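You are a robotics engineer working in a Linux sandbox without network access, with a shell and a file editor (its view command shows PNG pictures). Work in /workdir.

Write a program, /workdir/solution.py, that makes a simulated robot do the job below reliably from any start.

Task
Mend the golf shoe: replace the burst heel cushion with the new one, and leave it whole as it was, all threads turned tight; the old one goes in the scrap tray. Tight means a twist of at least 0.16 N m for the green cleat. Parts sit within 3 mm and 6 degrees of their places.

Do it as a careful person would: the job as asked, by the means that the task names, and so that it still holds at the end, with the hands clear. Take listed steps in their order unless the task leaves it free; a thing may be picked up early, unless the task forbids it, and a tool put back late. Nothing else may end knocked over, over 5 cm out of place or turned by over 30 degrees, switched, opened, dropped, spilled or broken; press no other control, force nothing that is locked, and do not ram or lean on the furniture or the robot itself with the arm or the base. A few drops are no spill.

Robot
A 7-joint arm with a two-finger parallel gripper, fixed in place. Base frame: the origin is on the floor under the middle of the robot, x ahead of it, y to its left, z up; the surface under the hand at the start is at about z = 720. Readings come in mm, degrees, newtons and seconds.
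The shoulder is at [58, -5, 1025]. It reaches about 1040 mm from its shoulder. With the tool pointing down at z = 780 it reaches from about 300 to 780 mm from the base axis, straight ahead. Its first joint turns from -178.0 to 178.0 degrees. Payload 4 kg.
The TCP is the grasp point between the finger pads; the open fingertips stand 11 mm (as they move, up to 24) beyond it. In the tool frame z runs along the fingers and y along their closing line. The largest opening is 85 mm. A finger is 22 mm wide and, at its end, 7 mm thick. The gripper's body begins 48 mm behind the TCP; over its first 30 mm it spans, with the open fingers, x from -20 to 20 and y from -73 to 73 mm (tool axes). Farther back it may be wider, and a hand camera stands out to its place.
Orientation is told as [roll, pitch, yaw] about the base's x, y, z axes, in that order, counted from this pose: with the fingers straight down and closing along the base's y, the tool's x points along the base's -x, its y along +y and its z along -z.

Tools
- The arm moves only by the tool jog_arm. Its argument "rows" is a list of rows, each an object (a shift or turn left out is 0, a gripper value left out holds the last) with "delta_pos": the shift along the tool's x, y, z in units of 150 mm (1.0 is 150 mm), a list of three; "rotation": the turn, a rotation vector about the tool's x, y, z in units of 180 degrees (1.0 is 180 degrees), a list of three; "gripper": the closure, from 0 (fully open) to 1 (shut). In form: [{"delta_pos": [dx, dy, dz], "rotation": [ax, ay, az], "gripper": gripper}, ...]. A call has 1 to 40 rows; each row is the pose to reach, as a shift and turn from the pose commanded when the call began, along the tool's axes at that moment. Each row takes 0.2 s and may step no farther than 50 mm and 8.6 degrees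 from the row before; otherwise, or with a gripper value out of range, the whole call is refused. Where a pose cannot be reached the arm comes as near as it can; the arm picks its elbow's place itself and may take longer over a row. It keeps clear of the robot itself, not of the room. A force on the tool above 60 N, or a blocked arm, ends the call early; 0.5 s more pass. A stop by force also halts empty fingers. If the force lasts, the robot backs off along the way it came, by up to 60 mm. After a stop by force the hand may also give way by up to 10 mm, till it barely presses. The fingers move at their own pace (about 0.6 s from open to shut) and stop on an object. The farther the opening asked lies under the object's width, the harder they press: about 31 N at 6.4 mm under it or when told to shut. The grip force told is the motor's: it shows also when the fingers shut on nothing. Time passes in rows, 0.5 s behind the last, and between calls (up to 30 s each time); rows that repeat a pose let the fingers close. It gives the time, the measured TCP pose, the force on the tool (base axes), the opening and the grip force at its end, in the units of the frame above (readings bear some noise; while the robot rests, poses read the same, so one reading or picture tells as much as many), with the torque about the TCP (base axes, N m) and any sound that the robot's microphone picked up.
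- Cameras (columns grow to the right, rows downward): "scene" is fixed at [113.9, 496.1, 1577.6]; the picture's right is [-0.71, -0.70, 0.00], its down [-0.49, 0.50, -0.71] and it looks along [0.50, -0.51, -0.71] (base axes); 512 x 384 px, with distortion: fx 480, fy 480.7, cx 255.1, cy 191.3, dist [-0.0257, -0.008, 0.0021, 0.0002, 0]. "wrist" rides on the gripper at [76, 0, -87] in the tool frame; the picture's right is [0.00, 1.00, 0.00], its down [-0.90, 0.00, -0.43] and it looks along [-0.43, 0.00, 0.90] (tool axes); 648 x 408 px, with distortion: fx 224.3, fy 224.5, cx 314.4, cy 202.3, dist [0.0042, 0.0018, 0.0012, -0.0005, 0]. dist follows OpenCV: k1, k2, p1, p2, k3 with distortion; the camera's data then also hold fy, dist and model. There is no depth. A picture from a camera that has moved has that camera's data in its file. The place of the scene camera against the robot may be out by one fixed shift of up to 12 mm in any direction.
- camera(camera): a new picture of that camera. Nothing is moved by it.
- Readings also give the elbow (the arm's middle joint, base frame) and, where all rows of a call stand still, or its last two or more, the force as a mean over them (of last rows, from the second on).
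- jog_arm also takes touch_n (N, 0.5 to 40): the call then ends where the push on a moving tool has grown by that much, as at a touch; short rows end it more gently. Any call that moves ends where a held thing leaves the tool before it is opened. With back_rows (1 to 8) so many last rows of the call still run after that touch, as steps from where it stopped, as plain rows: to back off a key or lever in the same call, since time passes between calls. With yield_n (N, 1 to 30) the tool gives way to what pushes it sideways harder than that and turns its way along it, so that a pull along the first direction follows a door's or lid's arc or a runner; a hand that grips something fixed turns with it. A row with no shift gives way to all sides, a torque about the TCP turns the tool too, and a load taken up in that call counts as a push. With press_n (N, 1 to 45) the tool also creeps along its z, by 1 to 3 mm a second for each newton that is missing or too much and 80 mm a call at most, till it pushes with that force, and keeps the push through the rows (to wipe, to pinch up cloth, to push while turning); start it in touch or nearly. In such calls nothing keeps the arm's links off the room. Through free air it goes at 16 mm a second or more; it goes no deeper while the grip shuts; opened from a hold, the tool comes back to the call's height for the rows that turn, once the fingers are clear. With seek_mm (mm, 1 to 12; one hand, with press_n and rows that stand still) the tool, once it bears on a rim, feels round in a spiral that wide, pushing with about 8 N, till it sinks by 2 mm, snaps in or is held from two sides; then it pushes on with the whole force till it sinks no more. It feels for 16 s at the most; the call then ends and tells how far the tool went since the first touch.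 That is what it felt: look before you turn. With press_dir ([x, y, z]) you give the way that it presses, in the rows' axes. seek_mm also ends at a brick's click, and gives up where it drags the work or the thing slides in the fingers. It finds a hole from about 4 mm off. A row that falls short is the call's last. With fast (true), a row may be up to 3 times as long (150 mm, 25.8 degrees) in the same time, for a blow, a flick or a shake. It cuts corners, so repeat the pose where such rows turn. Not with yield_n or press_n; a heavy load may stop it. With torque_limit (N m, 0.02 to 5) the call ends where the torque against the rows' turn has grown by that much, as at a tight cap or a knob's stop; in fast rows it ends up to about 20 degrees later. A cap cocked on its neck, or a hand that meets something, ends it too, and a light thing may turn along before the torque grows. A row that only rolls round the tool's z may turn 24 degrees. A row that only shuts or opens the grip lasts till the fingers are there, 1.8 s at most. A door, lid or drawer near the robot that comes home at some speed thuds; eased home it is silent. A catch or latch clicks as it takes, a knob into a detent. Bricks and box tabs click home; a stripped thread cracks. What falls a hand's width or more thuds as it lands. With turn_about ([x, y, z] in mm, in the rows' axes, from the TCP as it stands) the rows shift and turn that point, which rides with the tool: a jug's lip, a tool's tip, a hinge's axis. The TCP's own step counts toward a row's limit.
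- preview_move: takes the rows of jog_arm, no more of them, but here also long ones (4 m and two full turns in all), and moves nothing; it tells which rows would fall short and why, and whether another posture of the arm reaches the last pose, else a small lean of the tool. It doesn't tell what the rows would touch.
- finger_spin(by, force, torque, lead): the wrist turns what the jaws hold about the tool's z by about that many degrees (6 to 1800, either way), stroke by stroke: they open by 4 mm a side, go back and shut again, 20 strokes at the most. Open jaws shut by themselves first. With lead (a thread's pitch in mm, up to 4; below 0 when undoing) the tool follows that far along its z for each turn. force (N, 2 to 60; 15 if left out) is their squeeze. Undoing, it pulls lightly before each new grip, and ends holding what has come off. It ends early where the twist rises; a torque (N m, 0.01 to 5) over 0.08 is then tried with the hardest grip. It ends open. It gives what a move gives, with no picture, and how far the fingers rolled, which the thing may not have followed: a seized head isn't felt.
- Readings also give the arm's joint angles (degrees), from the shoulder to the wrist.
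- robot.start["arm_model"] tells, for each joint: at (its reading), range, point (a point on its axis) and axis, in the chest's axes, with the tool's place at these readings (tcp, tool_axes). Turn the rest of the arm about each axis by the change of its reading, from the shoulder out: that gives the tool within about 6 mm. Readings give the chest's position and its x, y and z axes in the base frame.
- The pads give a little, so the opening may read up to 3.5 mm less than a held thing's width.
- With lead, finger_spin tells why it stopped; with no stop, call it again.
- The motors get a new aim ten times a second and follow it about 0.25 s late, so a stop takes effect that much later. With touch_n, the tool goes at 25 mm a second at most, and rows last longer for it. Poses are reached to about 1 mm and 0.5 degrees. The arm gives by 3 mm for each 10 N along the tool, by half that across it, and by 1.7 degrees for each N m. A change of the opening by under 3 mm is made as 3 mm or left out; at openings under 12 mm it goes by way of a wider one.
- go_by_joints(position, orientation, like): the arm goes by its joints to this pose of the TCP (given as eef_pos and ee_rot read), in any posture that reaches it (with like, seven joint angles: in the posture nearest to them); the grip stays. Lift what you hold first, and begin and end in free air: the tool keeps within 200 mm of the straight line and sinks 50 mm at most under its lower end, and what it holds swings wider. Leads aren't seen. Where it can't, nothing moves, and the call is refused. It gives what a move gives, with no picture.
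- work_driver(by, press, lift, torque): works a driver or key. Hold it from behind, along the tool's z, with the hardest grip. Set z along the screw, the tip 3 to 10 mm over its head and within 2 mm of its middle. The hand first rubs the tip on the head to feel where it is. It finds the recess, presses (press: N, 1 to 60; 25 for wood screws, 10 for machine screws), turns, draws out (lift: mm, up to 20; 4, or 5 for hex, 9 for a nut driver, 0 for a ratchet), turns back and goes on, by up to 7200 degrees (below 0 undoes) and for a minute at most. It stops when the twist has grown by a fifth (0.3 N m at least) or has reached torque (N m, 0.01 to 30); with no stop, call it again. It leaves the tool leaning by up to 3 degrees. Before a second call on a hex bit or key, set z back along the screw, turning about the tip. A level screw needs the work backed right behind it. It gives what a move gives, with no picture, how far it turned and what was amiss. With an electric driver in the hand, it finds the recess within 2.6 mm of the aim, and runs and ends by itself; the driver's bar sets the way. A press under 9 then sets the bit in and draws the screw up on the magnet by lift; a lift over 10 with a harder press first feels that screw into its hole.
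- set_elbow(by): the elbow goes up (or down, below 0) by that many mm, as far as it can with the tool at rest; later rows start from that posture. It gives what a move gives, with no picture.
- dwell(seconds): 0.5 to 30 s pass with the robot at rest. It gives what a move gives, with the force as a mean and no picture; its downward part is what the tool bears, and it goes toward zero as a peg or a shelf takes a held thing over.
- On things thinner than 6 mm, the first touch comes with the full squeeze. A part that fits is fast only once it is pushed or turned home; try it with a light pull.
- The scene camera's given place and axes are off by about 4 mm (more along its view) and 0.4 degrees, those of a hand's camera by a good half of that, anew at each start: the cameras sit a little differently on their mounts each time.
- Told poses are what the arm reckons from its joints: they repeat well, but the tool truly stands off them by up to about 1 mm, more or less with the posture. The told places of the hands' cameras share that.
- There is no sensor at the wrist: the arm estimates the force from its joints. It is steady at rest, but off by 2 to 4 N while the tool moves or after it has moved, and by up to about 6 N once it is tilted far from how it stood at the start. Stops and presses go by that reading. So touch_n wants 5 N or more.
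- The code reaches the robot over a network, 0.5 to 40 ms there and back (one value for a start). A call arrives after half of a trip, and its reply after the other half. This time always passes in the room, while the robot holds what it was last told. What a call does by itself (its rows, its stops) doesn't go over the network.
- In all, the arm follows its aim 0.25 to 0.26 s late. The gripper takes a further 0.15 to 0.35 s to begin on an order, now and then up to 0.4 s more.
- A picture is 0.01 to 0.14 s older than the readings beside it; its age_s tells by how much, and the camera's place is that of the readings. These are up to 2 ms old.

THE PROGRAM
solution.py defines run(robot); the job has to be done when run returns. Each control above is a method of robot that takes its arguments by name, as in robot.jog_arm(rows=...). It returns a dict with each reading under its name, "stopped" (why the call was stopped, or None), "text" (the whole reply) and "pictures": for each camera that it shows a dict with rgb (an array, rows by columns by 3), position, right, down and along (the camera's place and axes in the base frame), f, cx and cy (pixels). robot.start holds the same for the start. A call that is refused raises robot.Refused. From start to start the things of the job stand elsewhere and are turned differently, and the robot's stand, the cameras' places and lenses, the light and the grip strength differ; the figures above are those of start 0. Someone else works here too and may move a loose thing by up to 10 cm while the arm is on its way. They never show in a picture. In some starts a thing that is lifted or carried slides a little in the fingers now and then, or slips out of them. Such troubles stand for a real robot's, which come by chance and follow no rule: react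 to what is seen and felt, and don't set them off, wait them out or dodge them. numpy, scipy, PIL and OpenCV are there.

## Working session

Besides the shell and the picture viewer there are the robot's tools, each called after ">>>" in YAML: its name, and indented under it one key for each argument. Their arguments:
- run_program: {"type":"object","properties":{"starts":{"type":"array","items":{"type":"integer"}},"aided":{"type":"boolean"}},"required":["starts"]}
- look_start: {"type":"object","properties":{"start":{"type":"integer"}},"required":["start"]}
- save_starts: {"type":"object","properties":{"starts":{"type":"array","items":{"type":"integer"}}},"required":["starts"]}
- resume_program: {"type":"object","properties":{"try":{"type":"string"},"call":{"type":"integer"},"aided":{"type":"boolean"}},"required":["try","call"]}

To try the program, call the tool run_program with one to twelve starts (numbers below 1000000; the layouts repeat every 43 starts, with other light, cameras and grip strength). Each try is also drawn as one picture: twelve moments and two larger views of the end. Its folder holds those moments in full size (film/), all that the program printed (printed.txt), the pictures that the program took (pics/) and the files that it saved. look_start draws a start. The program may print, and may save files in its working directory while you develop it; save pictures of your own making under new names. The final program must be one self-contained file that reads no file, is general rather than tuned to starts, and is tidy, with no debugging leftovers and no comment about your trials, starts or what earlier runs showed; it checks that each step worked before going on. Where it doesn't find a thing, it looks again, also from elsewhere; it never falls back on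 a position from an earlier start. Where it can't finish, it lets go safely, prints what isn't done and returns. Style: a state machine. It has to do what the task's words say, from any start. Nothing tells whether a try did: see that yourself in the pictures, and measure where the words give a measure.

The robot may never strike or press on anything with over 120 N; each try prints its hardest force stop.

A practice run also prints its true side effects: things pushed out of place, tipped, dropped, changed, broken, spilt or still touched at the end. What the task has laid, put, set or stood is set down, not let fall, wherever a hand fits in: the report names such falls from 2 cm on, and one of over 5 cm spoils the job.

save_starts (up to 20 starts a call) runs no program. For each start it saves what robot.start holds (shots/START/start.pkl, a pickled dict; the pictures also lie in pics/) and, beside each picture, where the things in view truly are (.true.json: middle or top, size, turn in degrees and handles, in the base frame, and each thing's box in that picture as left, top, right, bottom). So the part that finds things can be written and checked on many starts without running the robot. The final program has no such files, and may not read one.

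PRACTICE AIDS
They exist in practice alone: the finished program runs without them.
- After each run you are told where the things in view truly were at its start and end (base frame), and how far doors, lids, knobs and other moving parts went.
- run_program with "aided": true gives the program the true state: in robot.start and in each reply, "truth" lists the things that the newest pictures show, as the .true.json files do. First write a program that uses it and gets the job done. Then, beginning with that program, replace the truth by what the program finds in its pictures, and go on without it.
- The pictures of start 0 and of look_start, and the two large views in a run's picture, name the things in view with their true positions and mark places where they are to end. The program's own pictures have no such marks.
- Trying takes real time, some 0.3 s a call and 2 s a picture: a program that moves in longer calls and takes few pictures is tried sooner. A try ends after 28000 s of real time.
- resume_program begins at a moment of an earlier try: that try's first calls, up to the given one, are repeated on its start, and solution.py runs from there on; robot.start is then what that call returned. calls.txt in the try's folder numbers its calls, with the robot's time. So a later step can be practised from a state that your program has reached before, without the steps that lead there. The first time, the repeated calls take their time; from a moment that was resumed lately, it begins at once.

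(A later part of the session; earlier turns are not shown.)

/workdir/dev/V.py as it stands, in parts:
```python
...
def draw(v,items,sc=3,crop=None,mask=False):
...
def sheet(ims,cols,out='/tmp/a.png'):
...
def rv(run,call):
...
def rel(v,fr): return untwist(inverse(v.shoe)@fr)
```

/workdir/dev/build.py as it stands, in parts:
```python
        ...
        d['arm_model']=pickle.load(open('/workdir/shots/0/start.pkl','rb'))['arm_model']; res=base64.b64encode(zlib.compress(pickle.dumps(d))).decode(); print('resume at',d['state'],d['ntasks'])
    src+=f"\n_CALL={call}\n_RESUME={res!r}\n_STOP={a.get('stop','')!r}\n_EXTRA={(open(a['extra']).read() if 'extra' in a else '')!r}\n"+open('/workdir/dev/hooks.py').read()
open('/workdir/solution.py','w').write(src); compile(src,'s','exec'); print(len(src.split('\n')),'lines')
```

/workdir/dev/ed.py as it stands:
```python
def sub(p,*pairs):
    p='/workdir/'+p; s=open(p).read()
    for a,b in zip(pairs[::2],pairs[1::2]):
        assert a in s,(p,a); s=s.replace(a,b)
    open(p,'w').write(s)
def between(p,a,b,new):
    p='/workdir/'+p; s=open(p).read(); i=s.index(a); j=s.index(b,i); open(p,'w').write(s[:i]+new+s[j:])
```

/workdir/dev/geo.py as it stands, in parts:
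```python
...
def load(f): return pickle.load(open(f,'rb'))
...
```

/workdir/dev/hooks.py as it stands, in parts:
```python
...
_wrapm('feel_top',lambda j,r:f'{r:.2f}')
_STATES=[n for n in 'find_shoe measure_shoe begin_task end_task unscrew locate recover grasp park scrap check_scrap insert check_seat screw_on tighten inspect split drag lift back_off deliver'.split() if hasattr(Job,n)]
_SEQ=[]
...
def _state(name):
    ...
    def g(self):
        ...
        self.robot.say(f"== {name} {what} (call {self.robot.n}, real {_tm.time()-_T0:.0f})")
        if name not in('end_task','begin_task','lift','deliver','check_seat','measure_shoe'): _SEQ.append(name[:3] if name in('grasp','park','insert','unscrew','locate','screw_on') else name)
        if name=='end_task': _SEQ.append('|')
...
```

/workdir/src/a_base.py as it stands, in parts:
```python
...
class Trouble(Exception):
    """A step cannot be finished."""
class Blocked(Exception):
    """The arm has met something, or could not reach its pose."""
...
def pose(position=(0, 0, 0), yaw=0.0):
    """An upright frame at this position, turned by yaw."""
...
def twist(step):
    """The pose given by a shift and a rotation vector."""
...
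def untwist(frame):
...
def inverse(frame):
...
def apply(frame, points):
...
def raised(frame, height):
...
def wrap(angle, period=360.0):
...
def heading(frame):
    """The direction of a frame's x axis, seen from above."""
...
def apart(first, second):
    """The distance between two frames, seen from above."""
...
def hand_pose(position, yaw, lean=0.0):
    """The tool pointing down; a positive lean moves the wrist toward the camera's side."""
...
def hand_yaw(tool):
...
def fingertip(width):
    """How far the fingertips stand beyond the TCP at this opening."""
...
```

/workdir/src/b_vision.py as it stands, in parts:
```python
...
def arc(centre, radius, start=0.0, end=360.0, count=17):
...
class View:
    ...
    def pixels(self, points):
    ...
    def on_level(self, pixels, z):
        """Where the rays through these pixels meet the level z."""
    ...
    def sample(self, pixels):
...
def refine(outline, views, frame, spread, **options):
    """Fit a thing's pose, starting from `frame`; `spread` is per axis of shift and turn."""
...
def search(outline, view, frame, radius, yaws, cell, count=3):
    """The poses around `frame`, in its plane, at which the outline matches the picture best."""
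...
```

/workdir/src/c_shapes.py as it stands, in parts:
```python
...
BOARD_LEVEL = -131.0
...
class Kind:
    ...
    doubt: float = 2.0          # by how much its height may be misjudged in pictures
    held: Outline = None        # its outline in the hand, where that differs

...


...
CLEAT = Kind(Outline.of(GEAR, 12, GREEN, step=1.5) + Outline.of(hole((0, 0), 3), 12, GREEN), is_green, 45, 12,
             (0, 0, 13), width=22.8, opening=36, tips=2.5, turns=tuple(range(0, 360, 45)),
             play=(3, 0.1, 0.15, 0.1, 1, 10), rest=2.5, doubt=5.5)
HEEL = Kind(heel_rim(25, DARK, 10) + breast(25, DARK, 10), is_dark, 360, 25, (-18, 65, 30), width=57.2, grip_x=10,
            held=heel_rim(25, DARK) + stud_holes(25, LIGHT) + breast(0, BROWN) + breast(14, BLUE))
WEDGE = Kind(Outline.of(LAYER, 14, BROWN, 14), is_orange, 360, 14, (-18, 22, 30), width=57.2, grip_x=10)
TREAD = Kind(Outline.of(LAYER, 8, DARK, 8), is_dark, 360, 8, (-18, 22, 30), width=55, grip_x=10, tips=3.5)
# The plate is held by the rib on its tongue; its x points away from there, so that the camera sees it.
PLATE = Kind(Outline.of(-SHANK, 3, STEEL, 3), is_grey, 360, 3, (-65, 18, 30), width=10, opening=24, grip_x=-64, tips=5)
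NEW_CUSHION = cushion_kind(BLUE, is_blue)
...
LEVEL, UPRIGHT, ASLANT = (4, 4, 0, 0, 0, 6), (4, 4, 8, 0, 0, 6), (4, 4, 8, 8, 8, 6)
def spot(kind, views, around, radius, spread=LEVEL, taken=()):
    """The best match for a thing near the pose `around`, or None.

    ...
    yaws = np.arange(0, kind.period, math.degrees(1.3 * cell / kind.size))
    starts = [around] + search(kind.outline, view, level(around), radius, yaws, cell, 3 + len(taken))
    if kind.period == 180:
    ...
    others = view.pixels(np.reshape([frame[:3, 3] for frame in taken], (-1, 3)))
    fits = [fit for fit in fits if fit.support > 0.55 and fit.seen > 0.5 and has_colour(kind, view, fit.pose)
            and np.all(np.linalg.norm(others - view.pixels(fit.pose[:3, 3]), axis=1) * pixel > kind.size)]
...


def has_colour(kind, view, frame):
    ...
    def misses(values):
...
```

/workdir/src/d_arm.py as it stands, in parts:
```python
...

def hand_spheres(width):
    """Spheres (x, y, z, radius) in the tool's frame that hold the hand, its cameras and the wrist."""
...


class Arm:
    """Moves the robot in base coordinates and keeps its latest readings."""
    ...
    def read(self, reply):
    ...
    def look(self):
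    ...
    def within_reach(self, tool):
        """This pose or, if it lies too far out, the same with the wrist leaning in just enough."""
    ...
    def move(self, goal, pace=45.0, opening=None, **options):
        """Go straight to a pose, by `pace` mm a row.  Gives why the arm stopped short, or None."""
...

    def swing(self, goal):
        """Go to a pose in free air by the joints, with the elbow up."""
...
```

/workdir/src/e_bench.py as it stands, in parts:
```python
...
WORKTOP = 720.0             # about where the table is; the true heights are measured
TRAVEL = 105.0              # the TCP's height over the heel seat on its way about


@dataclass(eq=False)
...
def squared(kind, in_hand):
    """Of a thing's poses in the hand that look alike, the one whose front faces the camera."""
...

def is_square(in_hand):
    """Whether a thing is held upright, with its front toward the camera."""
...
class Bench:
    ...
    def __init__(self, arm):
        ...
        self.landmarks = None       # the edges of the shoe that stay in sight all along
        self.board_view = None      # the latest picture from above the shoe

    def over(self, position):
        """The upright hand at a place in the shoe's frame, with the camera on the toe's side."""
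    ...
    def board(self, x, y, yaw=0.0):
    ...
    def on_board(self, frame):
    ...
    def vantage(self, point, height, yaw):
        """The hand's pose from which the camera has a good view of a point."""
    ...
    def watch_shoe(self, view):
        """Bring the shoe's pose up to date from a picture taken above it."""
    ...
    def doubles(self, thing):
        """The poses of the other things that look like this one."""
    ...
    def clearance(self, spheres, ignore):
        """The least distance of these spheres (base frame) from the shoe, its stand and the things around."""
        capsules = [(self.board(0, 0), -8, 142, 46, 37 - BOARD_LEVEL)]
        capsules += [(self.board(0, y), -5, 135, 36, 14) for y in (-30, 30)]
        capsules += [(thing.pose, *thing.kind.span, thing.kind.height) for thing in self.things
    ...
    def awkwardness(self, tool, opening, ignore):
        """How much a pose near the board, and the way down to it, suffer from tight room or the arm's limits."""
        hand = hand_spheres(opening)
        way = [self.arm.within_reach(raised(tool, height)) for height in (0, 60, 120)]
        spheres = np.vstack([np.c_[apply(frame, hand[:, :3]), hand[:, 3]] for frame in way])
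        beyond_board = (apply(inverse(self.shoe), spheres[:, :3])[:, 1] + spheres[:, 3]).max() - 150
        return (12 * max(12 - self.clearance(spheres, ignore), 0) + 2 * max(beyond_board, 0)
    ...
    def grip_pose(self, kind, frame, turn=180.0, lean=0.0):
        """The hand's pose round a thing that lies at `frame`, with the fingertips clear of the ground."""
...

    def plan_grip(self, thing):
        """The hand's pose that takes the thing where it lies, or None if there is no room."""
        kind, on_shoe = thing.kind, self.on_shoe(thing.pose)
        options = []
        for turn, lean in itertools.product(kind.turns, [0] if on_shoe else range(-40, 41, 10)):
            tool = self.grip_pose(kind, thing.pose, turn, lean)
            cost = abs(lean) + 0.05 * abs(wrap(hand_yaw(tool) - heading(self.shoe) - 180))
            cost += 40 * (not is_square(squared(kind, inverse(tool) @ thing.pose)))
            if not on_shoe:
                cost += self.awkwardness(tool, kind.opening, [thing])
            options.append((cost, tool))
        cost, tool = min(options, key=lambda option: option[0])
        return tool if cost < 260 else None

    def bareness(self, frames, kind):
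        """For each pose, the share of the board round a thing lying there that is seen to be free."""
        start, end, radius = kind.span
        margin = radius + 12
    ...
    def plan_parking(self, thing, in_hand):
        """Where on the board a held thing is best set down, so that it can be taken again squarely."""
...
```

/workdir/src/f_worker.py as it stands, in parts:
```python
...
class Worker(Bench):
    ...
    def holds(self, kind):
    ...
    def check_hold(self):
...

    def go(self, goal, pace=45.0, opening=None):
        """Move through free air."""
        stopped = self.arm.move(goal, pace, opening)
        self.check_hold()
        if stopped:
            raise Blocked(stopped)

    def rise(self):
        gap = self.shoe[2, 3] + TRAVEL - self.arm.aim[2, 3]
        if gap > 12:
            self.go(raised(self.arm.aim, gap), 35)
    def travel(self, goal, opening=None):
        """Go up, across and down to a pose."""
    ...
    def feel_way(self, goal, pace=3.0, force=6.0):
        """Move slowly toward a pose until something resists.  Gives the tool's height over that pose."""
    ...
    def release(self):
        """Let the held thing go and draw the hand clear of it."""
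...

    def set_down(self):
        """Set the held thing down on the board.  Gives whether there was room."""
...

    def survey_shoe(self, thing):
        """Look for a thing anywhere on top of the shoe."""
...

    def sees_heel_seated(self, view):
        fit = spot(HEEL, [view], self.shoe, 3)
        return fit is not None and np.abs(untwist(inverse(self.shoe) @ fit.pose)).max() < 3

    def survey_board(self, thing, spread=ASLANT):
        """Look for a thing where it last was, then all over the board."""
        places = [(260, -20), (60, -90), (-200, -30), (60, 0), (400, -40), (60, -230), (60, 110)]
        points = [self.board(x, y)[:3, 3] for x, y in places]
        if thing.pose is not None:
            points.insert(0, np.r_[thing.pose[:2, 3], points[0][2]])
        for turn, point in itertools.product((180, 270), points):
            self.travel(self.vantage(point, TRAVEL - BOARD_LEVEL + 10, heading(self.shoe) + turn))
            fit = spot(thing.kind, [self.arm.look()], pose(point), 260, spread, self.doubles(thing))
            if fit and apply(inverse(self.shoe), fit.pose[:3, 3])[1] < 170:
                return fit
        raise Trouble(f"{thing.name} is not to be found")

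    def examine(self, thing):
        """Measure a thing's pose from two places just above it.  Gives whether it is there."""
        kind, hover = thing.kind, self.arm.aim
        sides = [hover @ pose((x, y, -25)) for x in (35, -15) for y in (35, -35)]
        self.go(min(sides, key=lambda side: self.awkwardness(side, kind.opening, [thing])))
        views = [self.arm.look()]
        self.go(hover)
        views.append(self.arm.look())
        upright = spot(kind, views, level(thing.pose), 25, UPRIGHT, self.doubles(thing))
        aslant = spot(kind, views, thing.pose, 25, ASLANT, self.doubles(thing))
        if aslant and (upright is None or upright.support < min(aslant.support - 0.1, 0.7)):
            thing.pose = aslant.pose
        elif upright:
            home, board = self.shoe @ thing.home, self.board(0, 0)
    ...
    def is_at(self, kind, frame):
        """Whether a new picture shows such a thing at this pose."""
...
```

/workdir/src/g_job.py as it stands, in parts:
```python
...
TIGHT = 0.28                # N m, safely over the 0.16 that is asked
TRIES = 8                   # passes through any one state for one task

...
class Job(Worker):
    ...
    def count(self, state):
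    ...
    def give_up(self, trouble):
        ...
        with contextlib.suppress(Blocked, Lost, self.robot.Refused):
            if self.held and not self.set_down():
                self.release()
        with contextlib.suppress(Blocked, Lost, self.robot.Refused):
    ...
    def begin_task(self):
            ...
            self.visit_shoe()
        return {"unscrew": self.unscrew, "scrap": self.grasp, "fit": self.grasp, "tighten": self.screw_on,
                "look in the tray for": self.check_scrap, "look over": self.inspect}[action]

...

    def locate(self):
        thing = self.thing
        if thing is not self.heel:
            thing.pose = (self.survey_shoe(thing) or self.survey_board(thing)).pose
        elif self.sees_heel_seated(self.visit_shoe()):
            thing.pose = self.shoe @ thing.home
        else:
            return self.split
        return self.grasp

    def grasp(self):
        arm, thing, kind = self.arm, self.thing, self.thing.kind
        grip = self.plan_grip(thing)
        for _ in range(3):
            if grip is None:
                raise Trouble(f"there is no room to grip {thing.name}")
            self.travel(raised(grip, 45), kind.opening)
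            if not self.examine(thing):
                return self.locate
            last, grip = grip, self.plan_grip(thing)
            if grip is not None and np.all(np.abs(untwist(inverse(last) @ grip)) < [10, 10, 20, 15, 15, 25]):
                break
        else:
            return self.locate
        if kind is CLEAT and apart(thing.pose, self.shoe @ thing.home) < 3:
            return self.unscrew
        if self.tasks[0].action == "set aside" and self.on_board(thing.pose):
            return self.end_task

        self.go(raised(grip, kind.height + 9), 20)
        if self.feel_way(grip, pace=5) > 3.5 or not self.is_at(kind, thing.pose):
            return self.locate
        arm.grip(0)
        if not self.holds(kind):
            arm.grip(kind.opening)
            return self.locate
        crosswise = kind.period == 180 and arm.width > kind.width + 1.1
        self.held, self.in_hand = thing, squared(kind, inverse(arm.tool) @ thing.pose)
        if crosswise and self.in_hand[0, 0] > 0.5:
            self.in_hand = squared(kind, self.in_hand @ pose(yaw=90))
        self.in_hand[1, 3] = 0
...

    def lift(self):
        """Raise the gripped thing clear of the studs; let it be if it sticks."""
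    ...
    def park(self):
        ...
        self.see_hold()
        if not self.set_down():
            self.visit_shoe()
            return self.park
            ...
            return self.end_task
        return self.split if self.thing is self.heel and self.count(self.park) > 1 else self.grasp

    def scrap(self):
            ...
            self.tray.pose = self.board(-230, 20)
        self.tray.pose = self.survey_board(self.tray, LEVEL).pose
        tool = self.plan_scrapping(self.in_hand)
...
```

View /tmp/a.png

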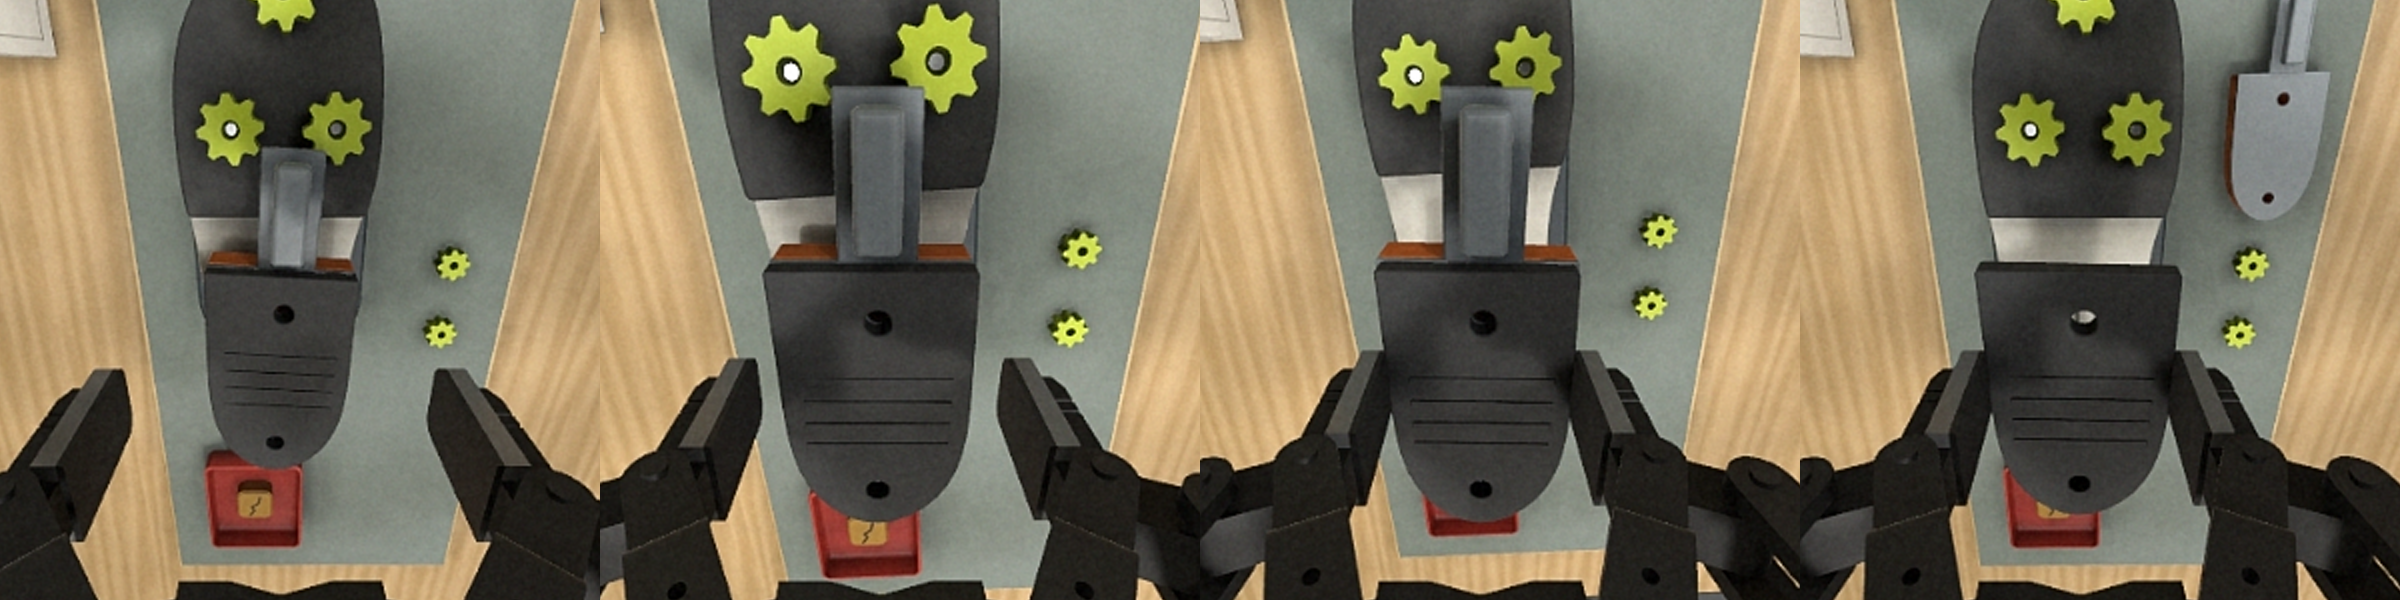

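```bash
cd /workdir && python3 - <<'E'
import json,glob
f=glob.glob('/workdir/shots/0/**/*scene.true.json',recursive=True)[0]
j=json.load(open(f)); j=j if isinstance(j,list) else j.get('things',j)
for t in j:
    if 'cleat' not in t['name']: print({k:v for k,v in t.items() if k!='box'})
E
cat > /tmp/s.py <<'E'
exec(open('/workdir/dev/V.py').read())
def cap(v,x0,x1,r,z,col,y=0):
    pts=np.vstack([arc((x1,y),r,-90,90),arc((x0,y),r,90,270)]); pts=np.c_[pts,np.full(len(pts),z)]
    return (v.pixels(apply(v.shoe,pts))+.5)*2,col
ims=[]
for r,k in (('018_start22',36),('018_start13',320),('018_start22',26),('018_start28',154)):
    v=rv(r,k); im=draw(v,[],sc=2)
    for z,col in ((0,(255,0,0)),(-30,(0,255,0)),(-60,(0,0,255))):
        for a in ((-12,60,38),(85,140,46)):
            p,c=cap(v,*a,z,col); cv2.polylines(im,[p.astype(np.int32)],True,c,1)
    ims.append(im[:600,100:1100])
sheet(ims,2)
E
python3 /tmp/s.py
```

```text
{'name': 'new cushion', 'centre': [642.0, -120.0, 738.0], 'size': [36.0, 34.0, 16.0], 'yaw': -132.0, 'tilt': 0, 'foot_top_z': [730.0, 746.0]}
{'name': 'orange heel wedge', 'centre': [634.0, 116.0, 868.0], 'size': [93.0, 58.0, 14.0], 'yaw': -90.0, 'tilt': 0, 'foot_top_z': [861.0, 875.0]}
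{'name': 'grey shank plate', 'centre': [634.0, 94.0, 881.0], 'size': [136.0, 58.0, 12.0], 'yaw': -90.0, 'tilt': 0, 'foot_top_z': [875.0, 887.0]}
{'name': 'black heel tread', 'centre': [634.0, 116.0, 882.0], 'size': [93.0, 58.0, 8.0], 'yaw': -90.0, 'tilt': 0, 'foot_top_z': [878.0, 886.0]}
{'name': 'scrap tray', 'top': [658.0, 350.0, 734.0], 'size': [100.0, 80.0], 'yaw': -90.0}
```

View /tmp/a.png

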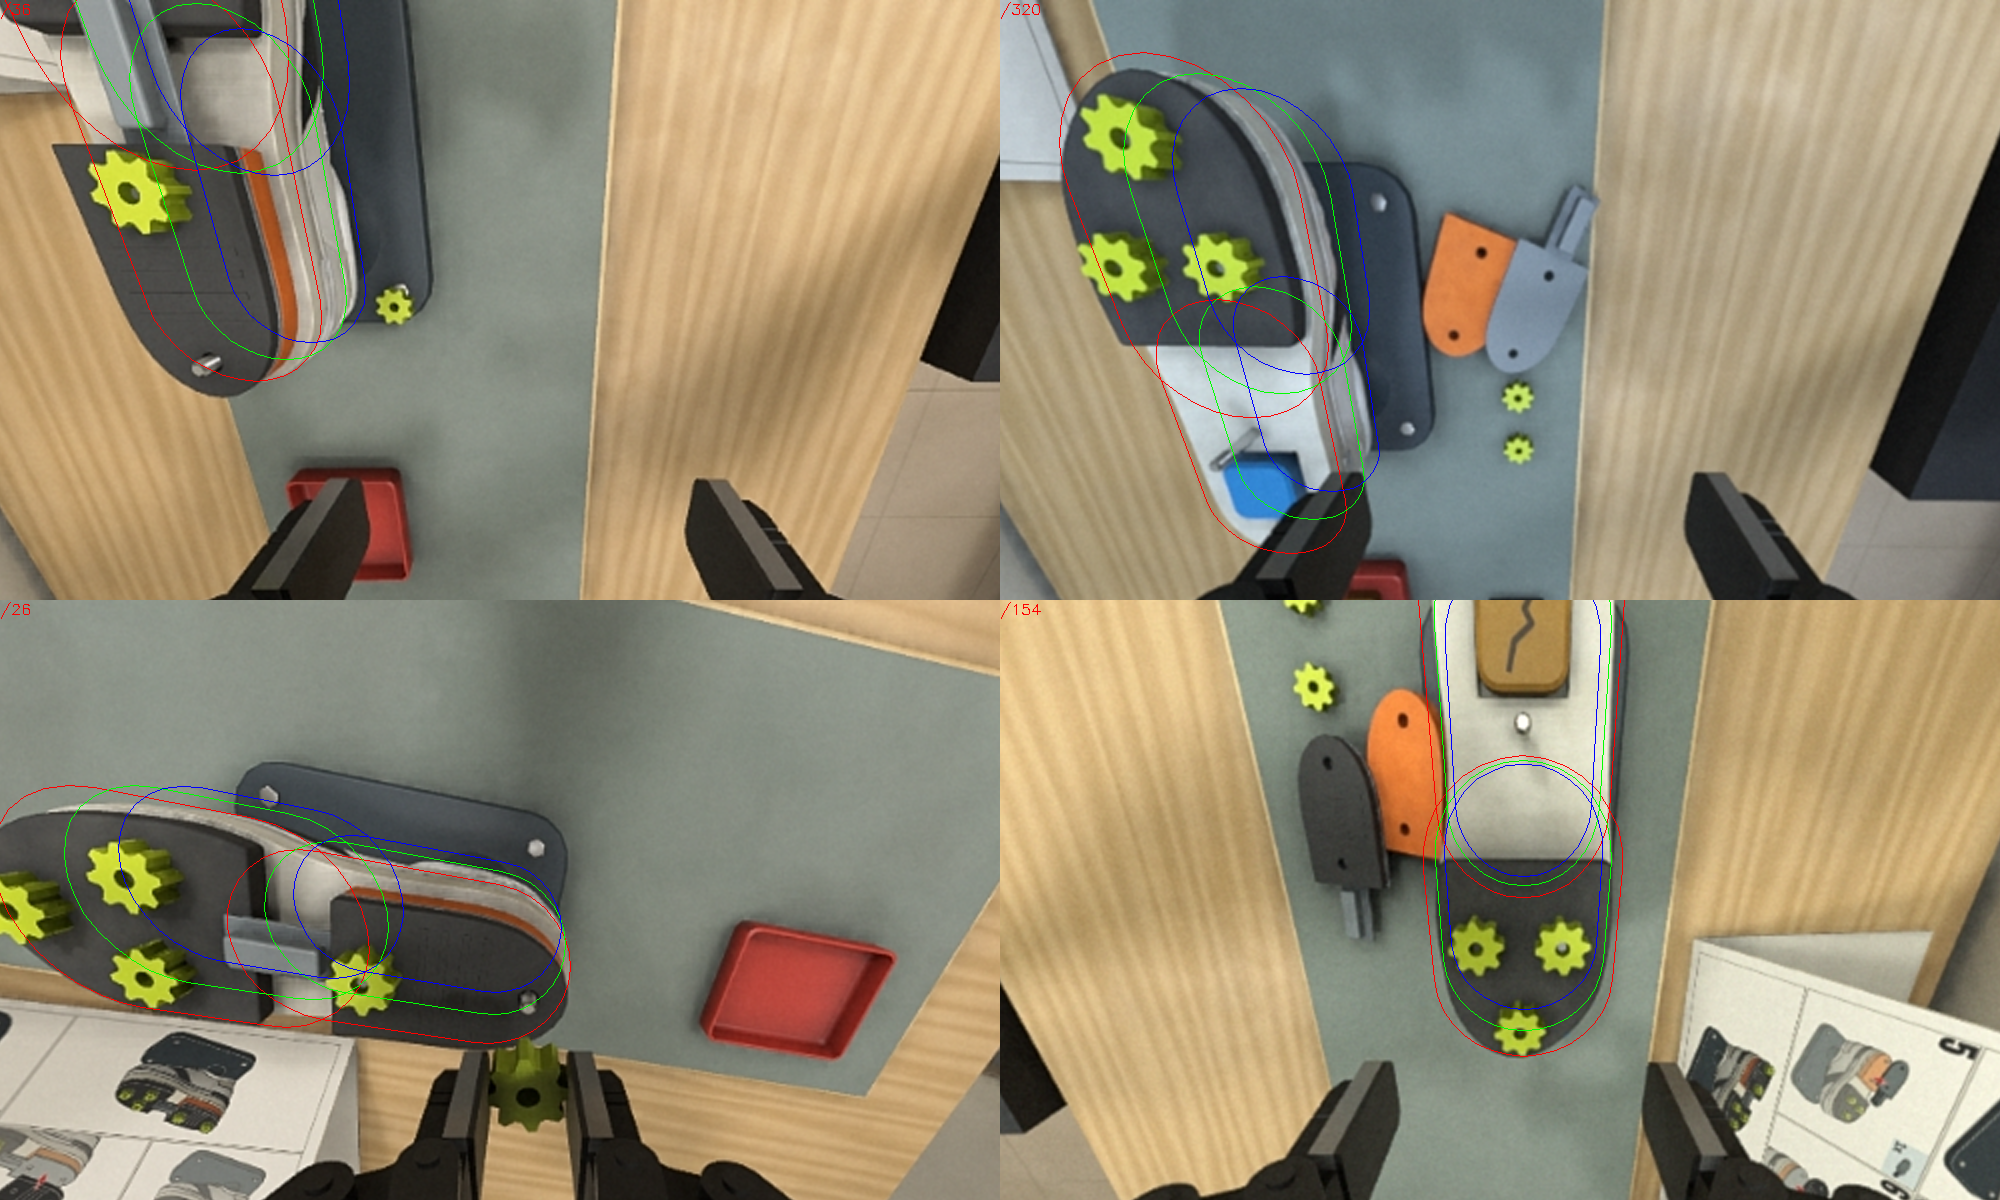

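```bash
cd /workdir && cat > /tmp/e.py <<'E'
exec(open('/workdir/dev/ed.py').read())
sub('src/c_shapes.py',
"""    held: Outline = None        # its outline""","""    proof: float = 0.55         # the share of its outline that has to lie on edges for a match
    held: Outline = None        # its outline""",
"width=55, grip_x=10, tips=3.5)","width=55, grip_x=10, tips=3.5,\n             proof=0.66)",
"width=10, opening=24, grip_x=-64, tips=5)","width=11.5, opening=24, grip_x=-64,\n             tips=5, turns=(180,))",
"cell, 3 + len(taken))","cell, len(taken) + (3 if radius < 100 else 9))",
"fit.support > 0.55 and fit.seen","fit.support > kind.proof and fit.seen")
sub('src/e_bench.py',
'''def is_square(in_hand):''','''def clamped(kind, in_hand):
    """The pose that a thing takes in the hand when the fingers shut on its sides."""
    middle = [0, 0, kind.height / 2]
    frame = twist([0, 0, 0, math.degrees(math.atan(in_hand[1, 2] / in_hand[2, 2])), 0, 0]) @ in_hand
    frame[:3, 3] += apply(in_hand, middle) - apply(frame, middle)
    frame[1, 3] = 0
    return squared(kind, frame)


def alike(first, second):
    """Whether two poses of the hand are much the same."""
    return bool(np.all(np.abs(untwist(inverse(first) @ second)) < [10, 10, 20, 15, 15, 25]))


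def is_square(in_hand):''',
"TRAVEL = 105.0              # the TCP's height over the heel seat on its way about\n",
"TRAVEL = 105.0              # the TCP's height over the heel seat on its way about\nHOVER = 45.0                # the hand's height over its grip while it measures a thing\n",
"        self.board_view = None      # the latest picture from above the shoe\n",
"        self.board_view = None      # the latest picture from above the shoe\n        self.misses = []            # the grips that have come to nothing\n",
"        capsules = [(self.board(0, 0), -8, 142, 46, 37 - BOARD_LEVEL)]\n",
"        capsules = [(self.board(0, 0), *span, 37 - BOARD_LEVEL) for span in ((-12, 95, 39), (95, 142, 46))]\n",
'''        hand = hand_spheres(opening)
        way = [self.arm.within_reach(raised(tool, height)) for height in (0, 60, 120)]
        spheres = np.vstack([np.c_[apply(frame, hand[:, :3]), hand[:, 3]] for frame in way])
''','''        way = [self.arm.within_reach(raised(tool, height)) for height in (0, 60, 120)]
        spheres = np.vstack([hand_spheres(frame, opening) for frame in way])
''')
between('src/e_bench.py','    def plan_grip(','    def bareness(','''    def plan_grip(self, thing):
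        """The hand's pose that takes the thing where it lies."""
        kind, on_shoe = thing.kind, self.on_shoe(thing.pose)
        options = []
        for turn, lean in itertools.product(kind.turns, [0] if on_shoe else range(-50, 51, 10)):
            tool = self.grip_pose(kind, thing.pose, turn, lean)
            cost = 0 if on_shoe else self.awkwardness(tool, kind.opening, [thing])
            if cost < 220:
                cost += abs(lean) + 0.05 * abs(wrap(hand_yaw(tool) - heading(self.shoe) - 180))
                cost += 40 * (not is_square(clamped(kind, inverse(tool) @ thing.pose)))
                cost += 25 * sum(alike(tool, miss) for miss in self.misses)
                options.append((cost - 8 * alike(raised(tool, HOVER), self.arm.aim), tool))
        if not options:
            raise Trouble(f"there is no room to grip {thing.name}")
        return min(options, key=lambda option: option[0])[1]

''')
between('src/d_arm.py','def hand_spheres(','class Arm','''def hand_spheres(tool, width):
    """Spheres (x, y, z, radius) that hold the hand, its cameras and the wrist at this pose and opening."""
    half, tip = width / 2, fingertip(width)
    sided = [(6, half + 3.5, tip - 6, 6), (-6, half + 3.5, tip - 6, 6), (0, half + 8, tip - 26, 12),
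             (0, half + 14, tip - 48, 17), (0, 38 + 0.3 * half, -60, 22), (55, 25, -165, 30)]
    middle = [(0, 0, -95, 42), (76, 0, -98, 28), (-52, 0, -95, 32)] + [(0, 0, z, 46) for z in range(-135, -320, -40)]
    spheres = np.array(sided + [(x, -y, z, r) for x, y, z, r in sided] + middle)
    return np.c_[apply(tool, spheres[:, :3]), spheres[:, 3]]


''')
between('src/f_worker.py','    def go(','    def rise(','''    def go(self, goal, pace=45.0, opening=None):
        """Move through free air; slowly, and ready to stop at a touch, where that is close beside the shoe."""
        tight = (self.landmarks is not None and not self.on_shoe(goal)
                 and self.clearance(hand_spheres(goal, self.arm.width), self.things) < 10)
        stopped = self.arm.move(goal, 5, opening, touch_n=20) if tight else self.arm.move(goal, pace, opening)
        self.check_hold()
        if stopped:
            raise Blocked(stopped)

''')
between('src/f_worker.py','    def set_down(','    def survey_shoe(','''    def set_down(self, leeway):
        """Set the held thing down on the board, unless it meets something more than `leeway` too soon."""
        thing = self.held
        place = self.plan_parking(thing, self.in_hand)
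        tool = place @ inverse(self.in_hand)
        self.travel(raised(tool, 35))
        self.feel_way(raised(tool, 8), pace=5)
        if self.feel_way(raised(tool, -14)) - 14 > leeway:
            return False
        self.release()
        thing.pose = place
        return True

    def visit_shoe(self):
        """Go above the shoe and see how it stands; beside it with the plate, which would hide it."""
        side = -90 if self.held and self.held.kind is PLATE else 0
        near, far = (50, side, TRAVEL), (90, side, TRAVEL + 70)
        for position in (near, near, far, near):
            goal = self.over(position)
            self.travel(goal, None if self.held else 85)
            view = self.arm.look()
            if self.watch_shoe(view) and position is near and apart(goal, self.over(near)) < 10:
                return view
        raise Trouble("the shoe is not to be seen where it stood")

''')
between('src/g_job.py','    def locate(','    def lift(','''    def locate(self):
        thing = self.thing
        if thing is not self.heel:
            thing.pose = (self.survey_shoe(thing) or self.survey_board(thing)).pose
        elif self.sees_heel_seated(self.visit_shoe()):
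            thing.pose = self.shoe @ thing.home
        else:
            return self.split
        return self.approach

    def approach(self):
        """Hover over the thing, ready to grip it, and measure how it lies."""
        thing, kind = self.thing, self.thing.kind
        grip = self.plan_grip(thing)
        self.travel(raised(grip, HOVER), kind.opening)
        if not self.examine(thing):
            self.misses.append(grip)
            return self.locate
        if kind is CLEAT and apart(thing.pose, self.shoe @ thing.home) < 3:
            return self.unscrew
        if self.tasks[0].action == "set aside" and self.on_board(thing.pose):
            return self.end_task
        return self.grasp if alike(grip, self.plan_grip(thing)) else self.approach

    def grasp(self):
        arm, thing, kind = self.arm, self.thing, self.thing.kind
        grip = self.plan_grip(thing)
        self.misses.append(grip)
        self.go(raised(grip, kind.height + 9), 20)
        if self.feel_way(grip, pace=5) > 3.5 or not self.is_at(kind, thing.pose):
            return self.locate
        arm.grip(0)
        if not self.holds(kind):
            arm.grip(kind.opening)
            return self.locate
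        self.misses.clear()
        self.held, self.in_hand = thing, clamped(kind, inverse(arm.tool) @ thing.pose)
        crosswise = kind.period == 180 and arm.width > kind.width + 1.1
        if crosswise and self.in_hand[0, 0] > 0.5:
            self.in_hand = squared(kind, self.in_hand @ pose(yaw=90))
        self.sure_grip = self.on_board(thing.pose) and is_square(self.in_hand)
        return self.lift

''')
sub('src/g_job.py',
'"scrap": self.grasp, "fit": self.grasp, "tighten": self.screw_on,\n                "look in the tray for": self.check_scrap, "look over": self.inspect}[action]',
'"scrap": self.approach, "fit": self.approach, "tighten": self.screw_on,\n                "look in the tray for": self.check_scrap, "look over": self.inspect}[action]',
"self.count(self.park) > 1 else self.grasp","self.count(self.park) > 1 else self.approach",
"        if not self.set_down():\n            self.visit_shoe()","        if not self.set_down(leeway=6 * self.count(self.park)):\n            self.visit_shoe()",
"if self.held and not self.set_down():\n                self.release()","if self.held:\n                self.set_down(leeway=math.inf)",
"TRIES = 8                   #","TRIES = 10                  #")
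sub('dev/hooks.py',"recover grasp park","recover approach grasp park","if name not in('end_task',","if name not in('grasp','end_task',","name in('grasp','park'","name in('approach','park'")
E
python3 /tmp/e.py && cat > /tmp/s.py <<'E'
exec(open('/workdir/dev/V.py').read())
import types
np.set_printoptions(precision=1,suppress=True)
st=pickle.load(open('/workdir/shots/0/start.pkl','rb'))
v=rv('018_start12',215)
for k in (211,213,215):
    v=rv('018_start12',k); pt=v.on_level([[314,120]],v.shoe[2,3]-131)[0]; f=spot(TREAD,[v],pose(pt),260,ASLANT); print(k,f and (rel(v,f.pose),f.support))
robot=types.SimpleNamespace(start=st)
j=Job(robot); j.shoe=rv('018_start22',36).shoe
def show(th,p):
    for t in j.things: t.pose=None
    th.pose=j.shoe@twist(p)
    try:
        g=j.plan_grip(th); s=hand_spheres(g,th.kind.opening)
        print(th.name,p,'yaw',round(wrap(hand_yaw(g)-heading(j.shoe)-180)),'lean',round(math.degrees(math.asin(g[2,0]))),'awk',round(j.awkwardness(g,th.kind.opening,[th])),'clear',round(j.clearance(s,j.things),1),'low',((s[:,2]-s[:,3])[[6+6+0,13,14,5,11]]-j.board(0,0)[2,3]).round())
    except Trouble as e: print(th.name,p,e)
show(j.cleats[0],[-38,-41,-117,0,0,10])
for y in (-45,-55,-70,-85): show(j.cleats[0],[20,y,-117 if y>-60 else -131,0,0,10])
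for y in (-55,-70,-85): show(j.new,[40,y,-117 if y>-60 else -131,0,0,10])
for y in (-75,-95,-110): show(j.layers[0],[45,y,-124 if y>-80 else -131,22*(y>-80),0,-6])
for y in (-95,-110,-125): show(j.layers[1],[45,y,-131,0,0,180]); show(j.layers[2],[45,y,-131,0,0,0])
E
python3 /tmp/s.py
```

```text
211 None
213 None
215 None
the rear heel cleat [-38, -41, -117, 0, 0, 10] yaw -125 lean -40 awk 101 clear 3.6 low [ 72.  40. 116. 102. 102.]
the rear heel cleat [20, -45, -117, 0, 0, 10] there is no room to grip the rear heel cleat
the rear heel cleat [20, -55, -117, 0, 0, 10] yaw 100 lean 50 awk 104 clear 3.3 low [ 59. 133.  29. 158. 158.]
the rear heel cleat [20, -70, -131, 0, 0, 10] yaw 100 lean 50 awk 157 clear -1.1 low [ 45. 119.  15. 144. 144.]
the rear heel cleat [20, -85, -131, 0, 0, 10] yaw 100 lean 50 awk 56 clear 7.3 low [ 45. 119.  15. 144. 144.]
the new cushion [40, -55, -117, 0, 0, 10] yaw 100 lean 50 awk 108 clear 3.0 low [ 58. 132.  28. 157. 157.]
the new cushion [40, -70, -131, 0, 0, 10] yaw 100 lean 40 awk 163 clear -1.6 low [ 58. 123.  34. 159. 159.]
the new cushion [40, -85, -131, 0, 0, 10] yaw 100 lean 50 awk 58 clear 7.2 low [ 44. 118.  14. 143. 143.]
the heel wedge [45, -75, -124, 22, 0, -6] there is no room to grip the heel wedge
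the heel wedge [45, -95, -131, 0, 0, -6] there is no room to grip the heel wedge
the heel wedge [45, -110, -131, 0, 0, -6] yaw -6 lean 0 awk 142 clear 0.1 low [ 76.  93.  86. 158. 158.]
the shank plate [45, -95, -131, 0, 0, 180] there is no room to grip the shank plate
the heel tread [45, -95, -131, 0, 0, 0] there is no room to grip the heel tread
the shank plate [45, -110, -131, 0, 0, 180] yaw -180 lean -40 awk 55 clear 7.4 low [ 58.  26. 102.  89.  89.]
the heel tread [45, -110, -131, 0, 0, 0] yaw 0 lean 0 awk 150 clear -0.5 low [ 77.  94.  87. 159. 159.]
the shank plate [45, -125, -131, 0, 0, 180] yaw -180 lean 0 awk 0 clear 15.4 low [ 83. 100.  93. 165. 165.]
the heel tread [45, -125, -131, 0, 0, 0] yaw 0 lean 0 awk 0 clear 13.1 low [ 77.  94.  87. 159. 159.]
```

```bash
cd /workdir && cat > /tmp/s.py <<'E'
exec(open('/workdir/dev/V.py').read())
np.set_printoptions(precision=1,suppress=True)
ims=[]
for k in (211,213,215):
    v=rv('018_start12',k); pt=v.on_level([[314,120]],v.shoe[2,3]-131)[0]
    tr=v.shoe@pose((93,-128,-114),-6)
    f=refine(TREAD.outline,[v],tr,ASLANT); print(k,rel(v,f.pose),f.support,f.seen,has_colour(TREAD,v,f.pose), v.sample(v.pixels(apply(tr,[[[0,10,8.],[0,-10,8]]])))+8, v.sample(v.pixels(apply(tr,[[[0,50,8.]]])))+8)
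    pixel=np.linalg.norm(pt-v.camera[:3,3])/v.lens[0,0]; cell=max(TREAD.size/20,.6*pixel)
    yaws=np.arange(0,360,math.degrees(1.3*cell/TREAD.size))
    print([rel(v,s)[[0,1,5]].round() for s in search(TREAD.outline,v,pose(pt),260,yaws,cell,9)][:5])
    c=v.pixels(tr[:3,3]); ims.append(draw(v,[(TREAD.outline,f.pose)],sc=5,crop=(c[0]-50,max(c[1]-60,0),c[0]+50,max(c[1]-60,0)+110)))
sheet(ims,3)
E
python3 /tmp/s.py
```

```text
211 [  96.3 -127.5 -110.8    0.6   -0.4   -5.7] 0.9242424242424242 1.0 True [[[65.5 68.1 69.2]
  [66.6 69.3 69.3]]] [[[ 95.5 104.4 102. ]]]
[array([265., 199., -35.]), array([-60.,  82., 179.]), array([ 25., -41., 172.]), array([ 4., 21., 87.]), array([  4., -24.,  76.])]
213 [  94.3 -129.  -113.8   -1.4   -0.7   -5.7] 1.0 0.6818181818181818 True [[[66.9 69.8 71.4]
  [66.4 67.9 69.4]]] [[[ 96.8 106.5 104.6]]]
[array([140.,  21., 105.]), array([257., 180.,   2.]), array([148.,  -6., 101.]), array([ 279.,  199., -110.]), array([276., 178., -91.])]
215 [  94.7 -128.3 -109.6    0.1   -2.9   -5.2] 0.7196969696969697 1.0 True [[[68.4 70.1 71.7]
  [65.5 67.4 67.6]]] [[[ 97.7 106.6 104.8]]]
[array([64., 86., 94.]), array([ -11.,  -23., -173.]), array([ 152.,   30., -170.]), array([128.,  81.,  76.]), array([114., -45.,  -2.])]
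```

View /tmp/a.png

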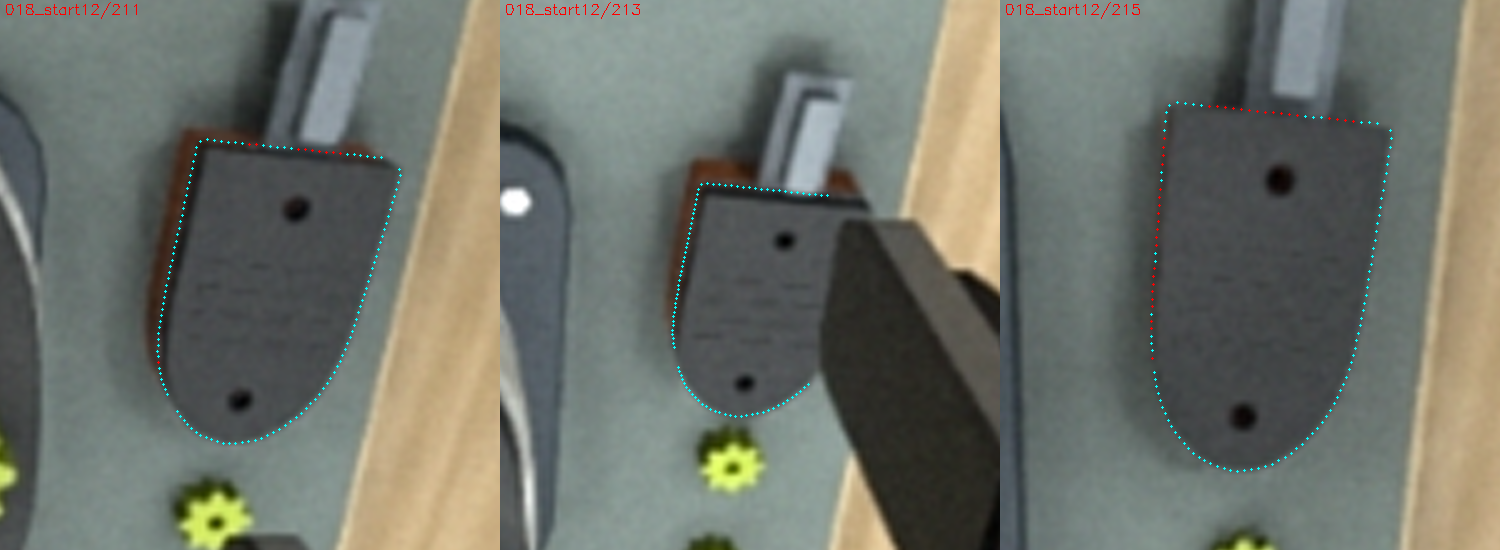

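```bash
cd /workdir && cat > /tmp/e.py <<'E'
exec(open('/workdir/dev/ed.py').read())
between('src/f_worker.py','    def survey_shoe(','    def examine(','''    def sees_heel_seated(self, view):
        fit = spot(HEEL, [view], self.shoe, 3)
        return fit is not None and np.abs(untwist(inverse(self.shoe) @ fit.pose)).max() < 3

    def best_match(self, thing, view, around, radius, heights):
        """The best match for a thing near a pose, tried on several levels, or None."""
        spread = LEVEL if thing is self.tray else ASLANT
        fits = [spot(thing.kind, [view], raised(around, height), radius, spread, self.doubles(thing))
                for height in heights]
        return max(filter(None, fits), key=lambda fit: fit.support, default=None)

    def survey_shoe(self, thing):
        """Look for a thing anywhere on top of the shoe."""
        view = self.visit_shoe()
        return self.best_match(thing, view, self.shoe @ pose((60, 0, 0)), 110, range(-5, 56, 15))

    def survey_board(self, thing):
        """Look for a thing where it last was, then all over the board."""
        places = [(260, -20), (60, -90), (-200, -30), (60, 0), (400, -40), (60, -230), (60, 110)]
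        points = [self.board(x, y)[:3, 3] for x, y in places]
        if thing.pose is not None:
            points.insert(0, np.r_[thing.pose[:2, 3], points[0][2]])
        for turn, point in itertools.product((180, 270), points):
            self.travel(self.vantage(point, TRAVEL - BOARD_LEVEL + 10, heading(self.shoe) + turn))
            fit = self.best_match(thing, self.arm.look(), pose(point), 260, (0, 15) if thing in self.layers else (0,))
            if fit and apply(inverse(self.shoe), fit.pose[:3, 3])[1] < 170:
                return fit
        raise Trouble(f"{thing.name} is not to be found")

''')
sub('src/g_job.py',"self.survey_board(self.tray, LEVEL)","self.survey_board(self.tray)",
'''        grip = self.plan_grip(thing)
        self.travel(raised(grip, HOVER), kind.opening)
''','''        grip = self.plan_grip(thing)
        if grip is None:
            return self.drag
        self.travel(raised(grip, HOVER), kind.opening)
''',
'''        return self.grasp if alike(grip, self.plan_grip(thing)) else self.approach
''','''        better = self.plan_grip(thing)
        return self.grasp if better is not None and alike(grip, better) else self.approach

    def drag(self):
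        """Put a fingertip on a thing that lies too near the shoe to be gripped, and draw it out."""
        touch, shift = self.plan_drag(self.thing)
        self.travel(raised(touch, 25), 0)
        if self.feel_way(raised(touch, -10)) < 22:
            self.arm.slide(shift)
        self.go(raised(self.arm.aim, 25), 15)
        return self.locate
''')
sub('src/e_bench.py','''"""The hand's pose that takes the thing where it lies."""''','''"""The hand's pose that takes the thing where it lies, or None if there is no room."""''',
'''        if not options:
            raise Trouble(f"there is no room to grip {thing.name}")
        return min(options, key=lambda option: option[0])[1]

''','''        return cheapest(options)

    def plan_drag(self, thing):
        """The pose in which the shut fingers touch a thing's top, and the shift that takes it clear of the shoe."""
        top = apply(thing.pose, [0, 0, thing.kind.height])
        options = []
        for turn, lean in itertools.product(range(0, 360, 30), range(-50, 51, 10)):
            tool = hand_pose(top + [0, 0, 8 * math.sin(math.radians(abs(lean)))], heading(self.shoe) + turn, lean)
            tool = tool @ pose((0, 0, -fingertip(0)))
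            cost = self.awkwardness(tool, 0, self.things)
            if cost < CRAMPED:
                options.append((cost + abs(lean), tool))
        if not options:
            raise Trouble(f"there is no room to reach {thing.name}")
        side = apply(inverse(self.shoe), top)[1]
        return cheapest(options), self.shoe[:3, 1] * math.copysign(np.clip(140 - abs(side), 20, 60), side)

''',"if cost < 220:","if cost < CRAMPED:",
"        return min(options, key=lambda option: option[0])[1]","        return cheapest(options)\n",
'''def alike(first''','''def cheapest(options):
    """The choice with the least cost among pairs of cost and choice, or None."""
    return min(options, key=lambda option: option[0], default=(0, None))[1]


def alike(first''',
"HOVER = 45.0 ","CRAMPED = 160.0             # the awkwardness from which a pose of the hand is ruled out\nHOVER = 45.0 ")
sub('src/d_arm.py','''    def swing(''','''    def slide(self, shift):
        """Shift the tool sideways while it presses lightly down."""
        turn = self.aim[:3, :3].T
        rows = [{"delta_pos": (turn @ shift * share / 150).tolist()} for share in np.linspace(0, 1, 16)]
        self.read(self.robot.jog_arm(rows=rows, press_n=7, press_dir=(turn @ [0, 0, -1]).tolist()))
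        self.aim = self.tool

    def swing(''')
E
python3 /tmp/e.py && tail -c 200 src/e_bench.py | cat -A | tail -3; head -c 100 src/f_worker.py | cat -A | head -4; cat > /tmp/s.py <<'E'
exec(open('/workdir/dev/V.py').read())
import types,time
np.set_printoptions(precision=1,suppress=True)
st=pickle.load(open('/workdir/shots/0/start.pkl','rb'))
robot=types.SimpleNamespace(start=st)
j=Job(robot)
for k in (211,213,215):
    v=rv('018_start12',k); j.shoe=v.shoe; pt=v.on_level([[314,120]],v.shoe[2,3]-131)[0]; t=time.time(); f=j.best_match(j.layers[2],v,pose(pt),260,(0,15)); print(k,f and (rel(v,f.pose),f.support),time.time()-t)
j.shoe=rv('018_start22',36).shoe
def show(th,p):
    for t in j.things: t.pose=None
    th.pose=j.shoe@twist(p)
    try:
        g=j.plan_grip(th); w='grip'; o=th.kind.opening
        if g is None: g,s=j.plan_drag(th); w=f'drag {s}'; o=0
        s=hand_spheres(g,o)
        print(th.name,p,w,'yaw',round(wrap(hand_yaw(g)-heading(j.shoe)-180)),'lean',round(math.degrees(math.asin(g[2,0]))),'awk',round(j.awkwardness(g,o,[th])),'clear',round(j.clearance(s,j.things),1),'low',((s[:,2]-s[:,3])[[12,13,14]]-j.board(0,0)[2,3]).round())
    except Trouble as e: print(th.name,p,e)
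for y in (-45,-55,-70): show(j.cleats[0],[20,y,-117 if y>-60 else -131,0,0,10])
for y in (-55,-70): show(j.new,[40,y,-117 if y>-60 else -131,0,0,10])
for y in (-75,-95,-110): show(j.layers[0],[45,y,-124 if y>-80 else -131,22*(y>-80),0,-6])
for y in (-95,): show(j.layers[1],[45,y,-131,0,0,180]); show(j.layers[2],[45,y,-131,0,0,0])
E
python3 /tmp/s.py
```

```text
            options.append((cost + self.awkwardness(tool, OLD_CUSHION.opening, [self.old, self.tray]), tool))$
        return cheapest(options)$
$
$
$
# ---------------------------------------------------------------- moving, feeling and looking$
$
211 (array([  96.6, -127.2, -109.9,    1.1,   -0.7,   -5.5]), 0.9318181818181818) 0.8044219017028809
213 None 0.8075230121612549
215 (array([  98. , -127.1, -102. ,    1.3,    4.2,   -6.1]), 0.7348484848484849) 0.7983016967773438
the rear heel cleat [20, -45, -117, 0, 0, 10] drag [-60.  -0.  -0.] yaw 90 lean 50 awk 135 clear 0.7 low [ 67. 141.  37.]
the rear heel cleat [20, -55, -117, 0, 0, 10] grip yaw 100 lean 50 awk 104 clear 3.3 low [ 59. 133.  29.]
the rear heel cleat [20, -70, -131, 0, 0, 10] grip yaw 100 lean 50 awk 157 clear -1.1 low [ 45. 119.  15.]
the new cushion [40, -55, -117, 0, 0, 10] grip yaw 100 lean 50 awk 108 clear 3.0 low [ 58. 132.  28.]
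the new cushion [40, -70, -131, 0, 0, 10] drag [-60.  -0.  -0.] yaw 90 lean 40 awk 39 clear 8.7 low [ 71. 136.  48.]
the heel wedge [45, -75, -124, 22, 0, -6] drag [-59.8  -0.   -0. ] yaw -150 lean -40 awk 0 clear 13.5 low [ 75.  42. 118.]
the heel wedge [45, -95, -131, 0, 0, -6] drag [-45.  -0.  -0.] yaw -150 lean -20 awk 0 clear 15.6 low [ 87.  78. 115.]
the heel wedge [45, -110, -131, 0, 0, -6] grip yaw -6 lean 0 awk 142 clear 0.1 low [76. 93. 86.]
the shank plate [45, -95, -131, 0, 0, 180] drag [-45.  -0.  -0.] yaw -150 lean -20 awk 0 clear 15.6 low [ 76.  67. 104.]
the heel tread [45, -95, -131, 0, 0, 0] drag [-45.  -0.  -0.] yaw -150 lean -20 awk 0 clear 15.6 low [ 81.  72. 109.]
```

```bash
cd /workdir && python3 dev/mkdrop.py "26:set/three/y-115,fit/front/y-60" "31:set/three/z-20,fit/rear/y-30" "5:set/three/z-70,fit/rear/z-20" "28:set/three/y-70" "13:fit/three/y-55" "8:fit/three/y-15" "12:fit/three/z20,fit/front/z70" "22:unscrew/rear/y-40,unscrew/front/z95" "33:fit/new/y-50,fit/front/y-15" "1:set/three/y-85" "16:unscrew/rear/y-70,unscrew/front/y-25,scrap/burst/x-60" "20:scrap/burst/x-120,fit/new/y-20,fit/front/y-45" && python3 dev/build.py extra=dev/drop.py && python3 -m pyflakes solution.py 2>&1 | head
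```

```text
12
1483 lines
python3.13: No module named pyflakes
```

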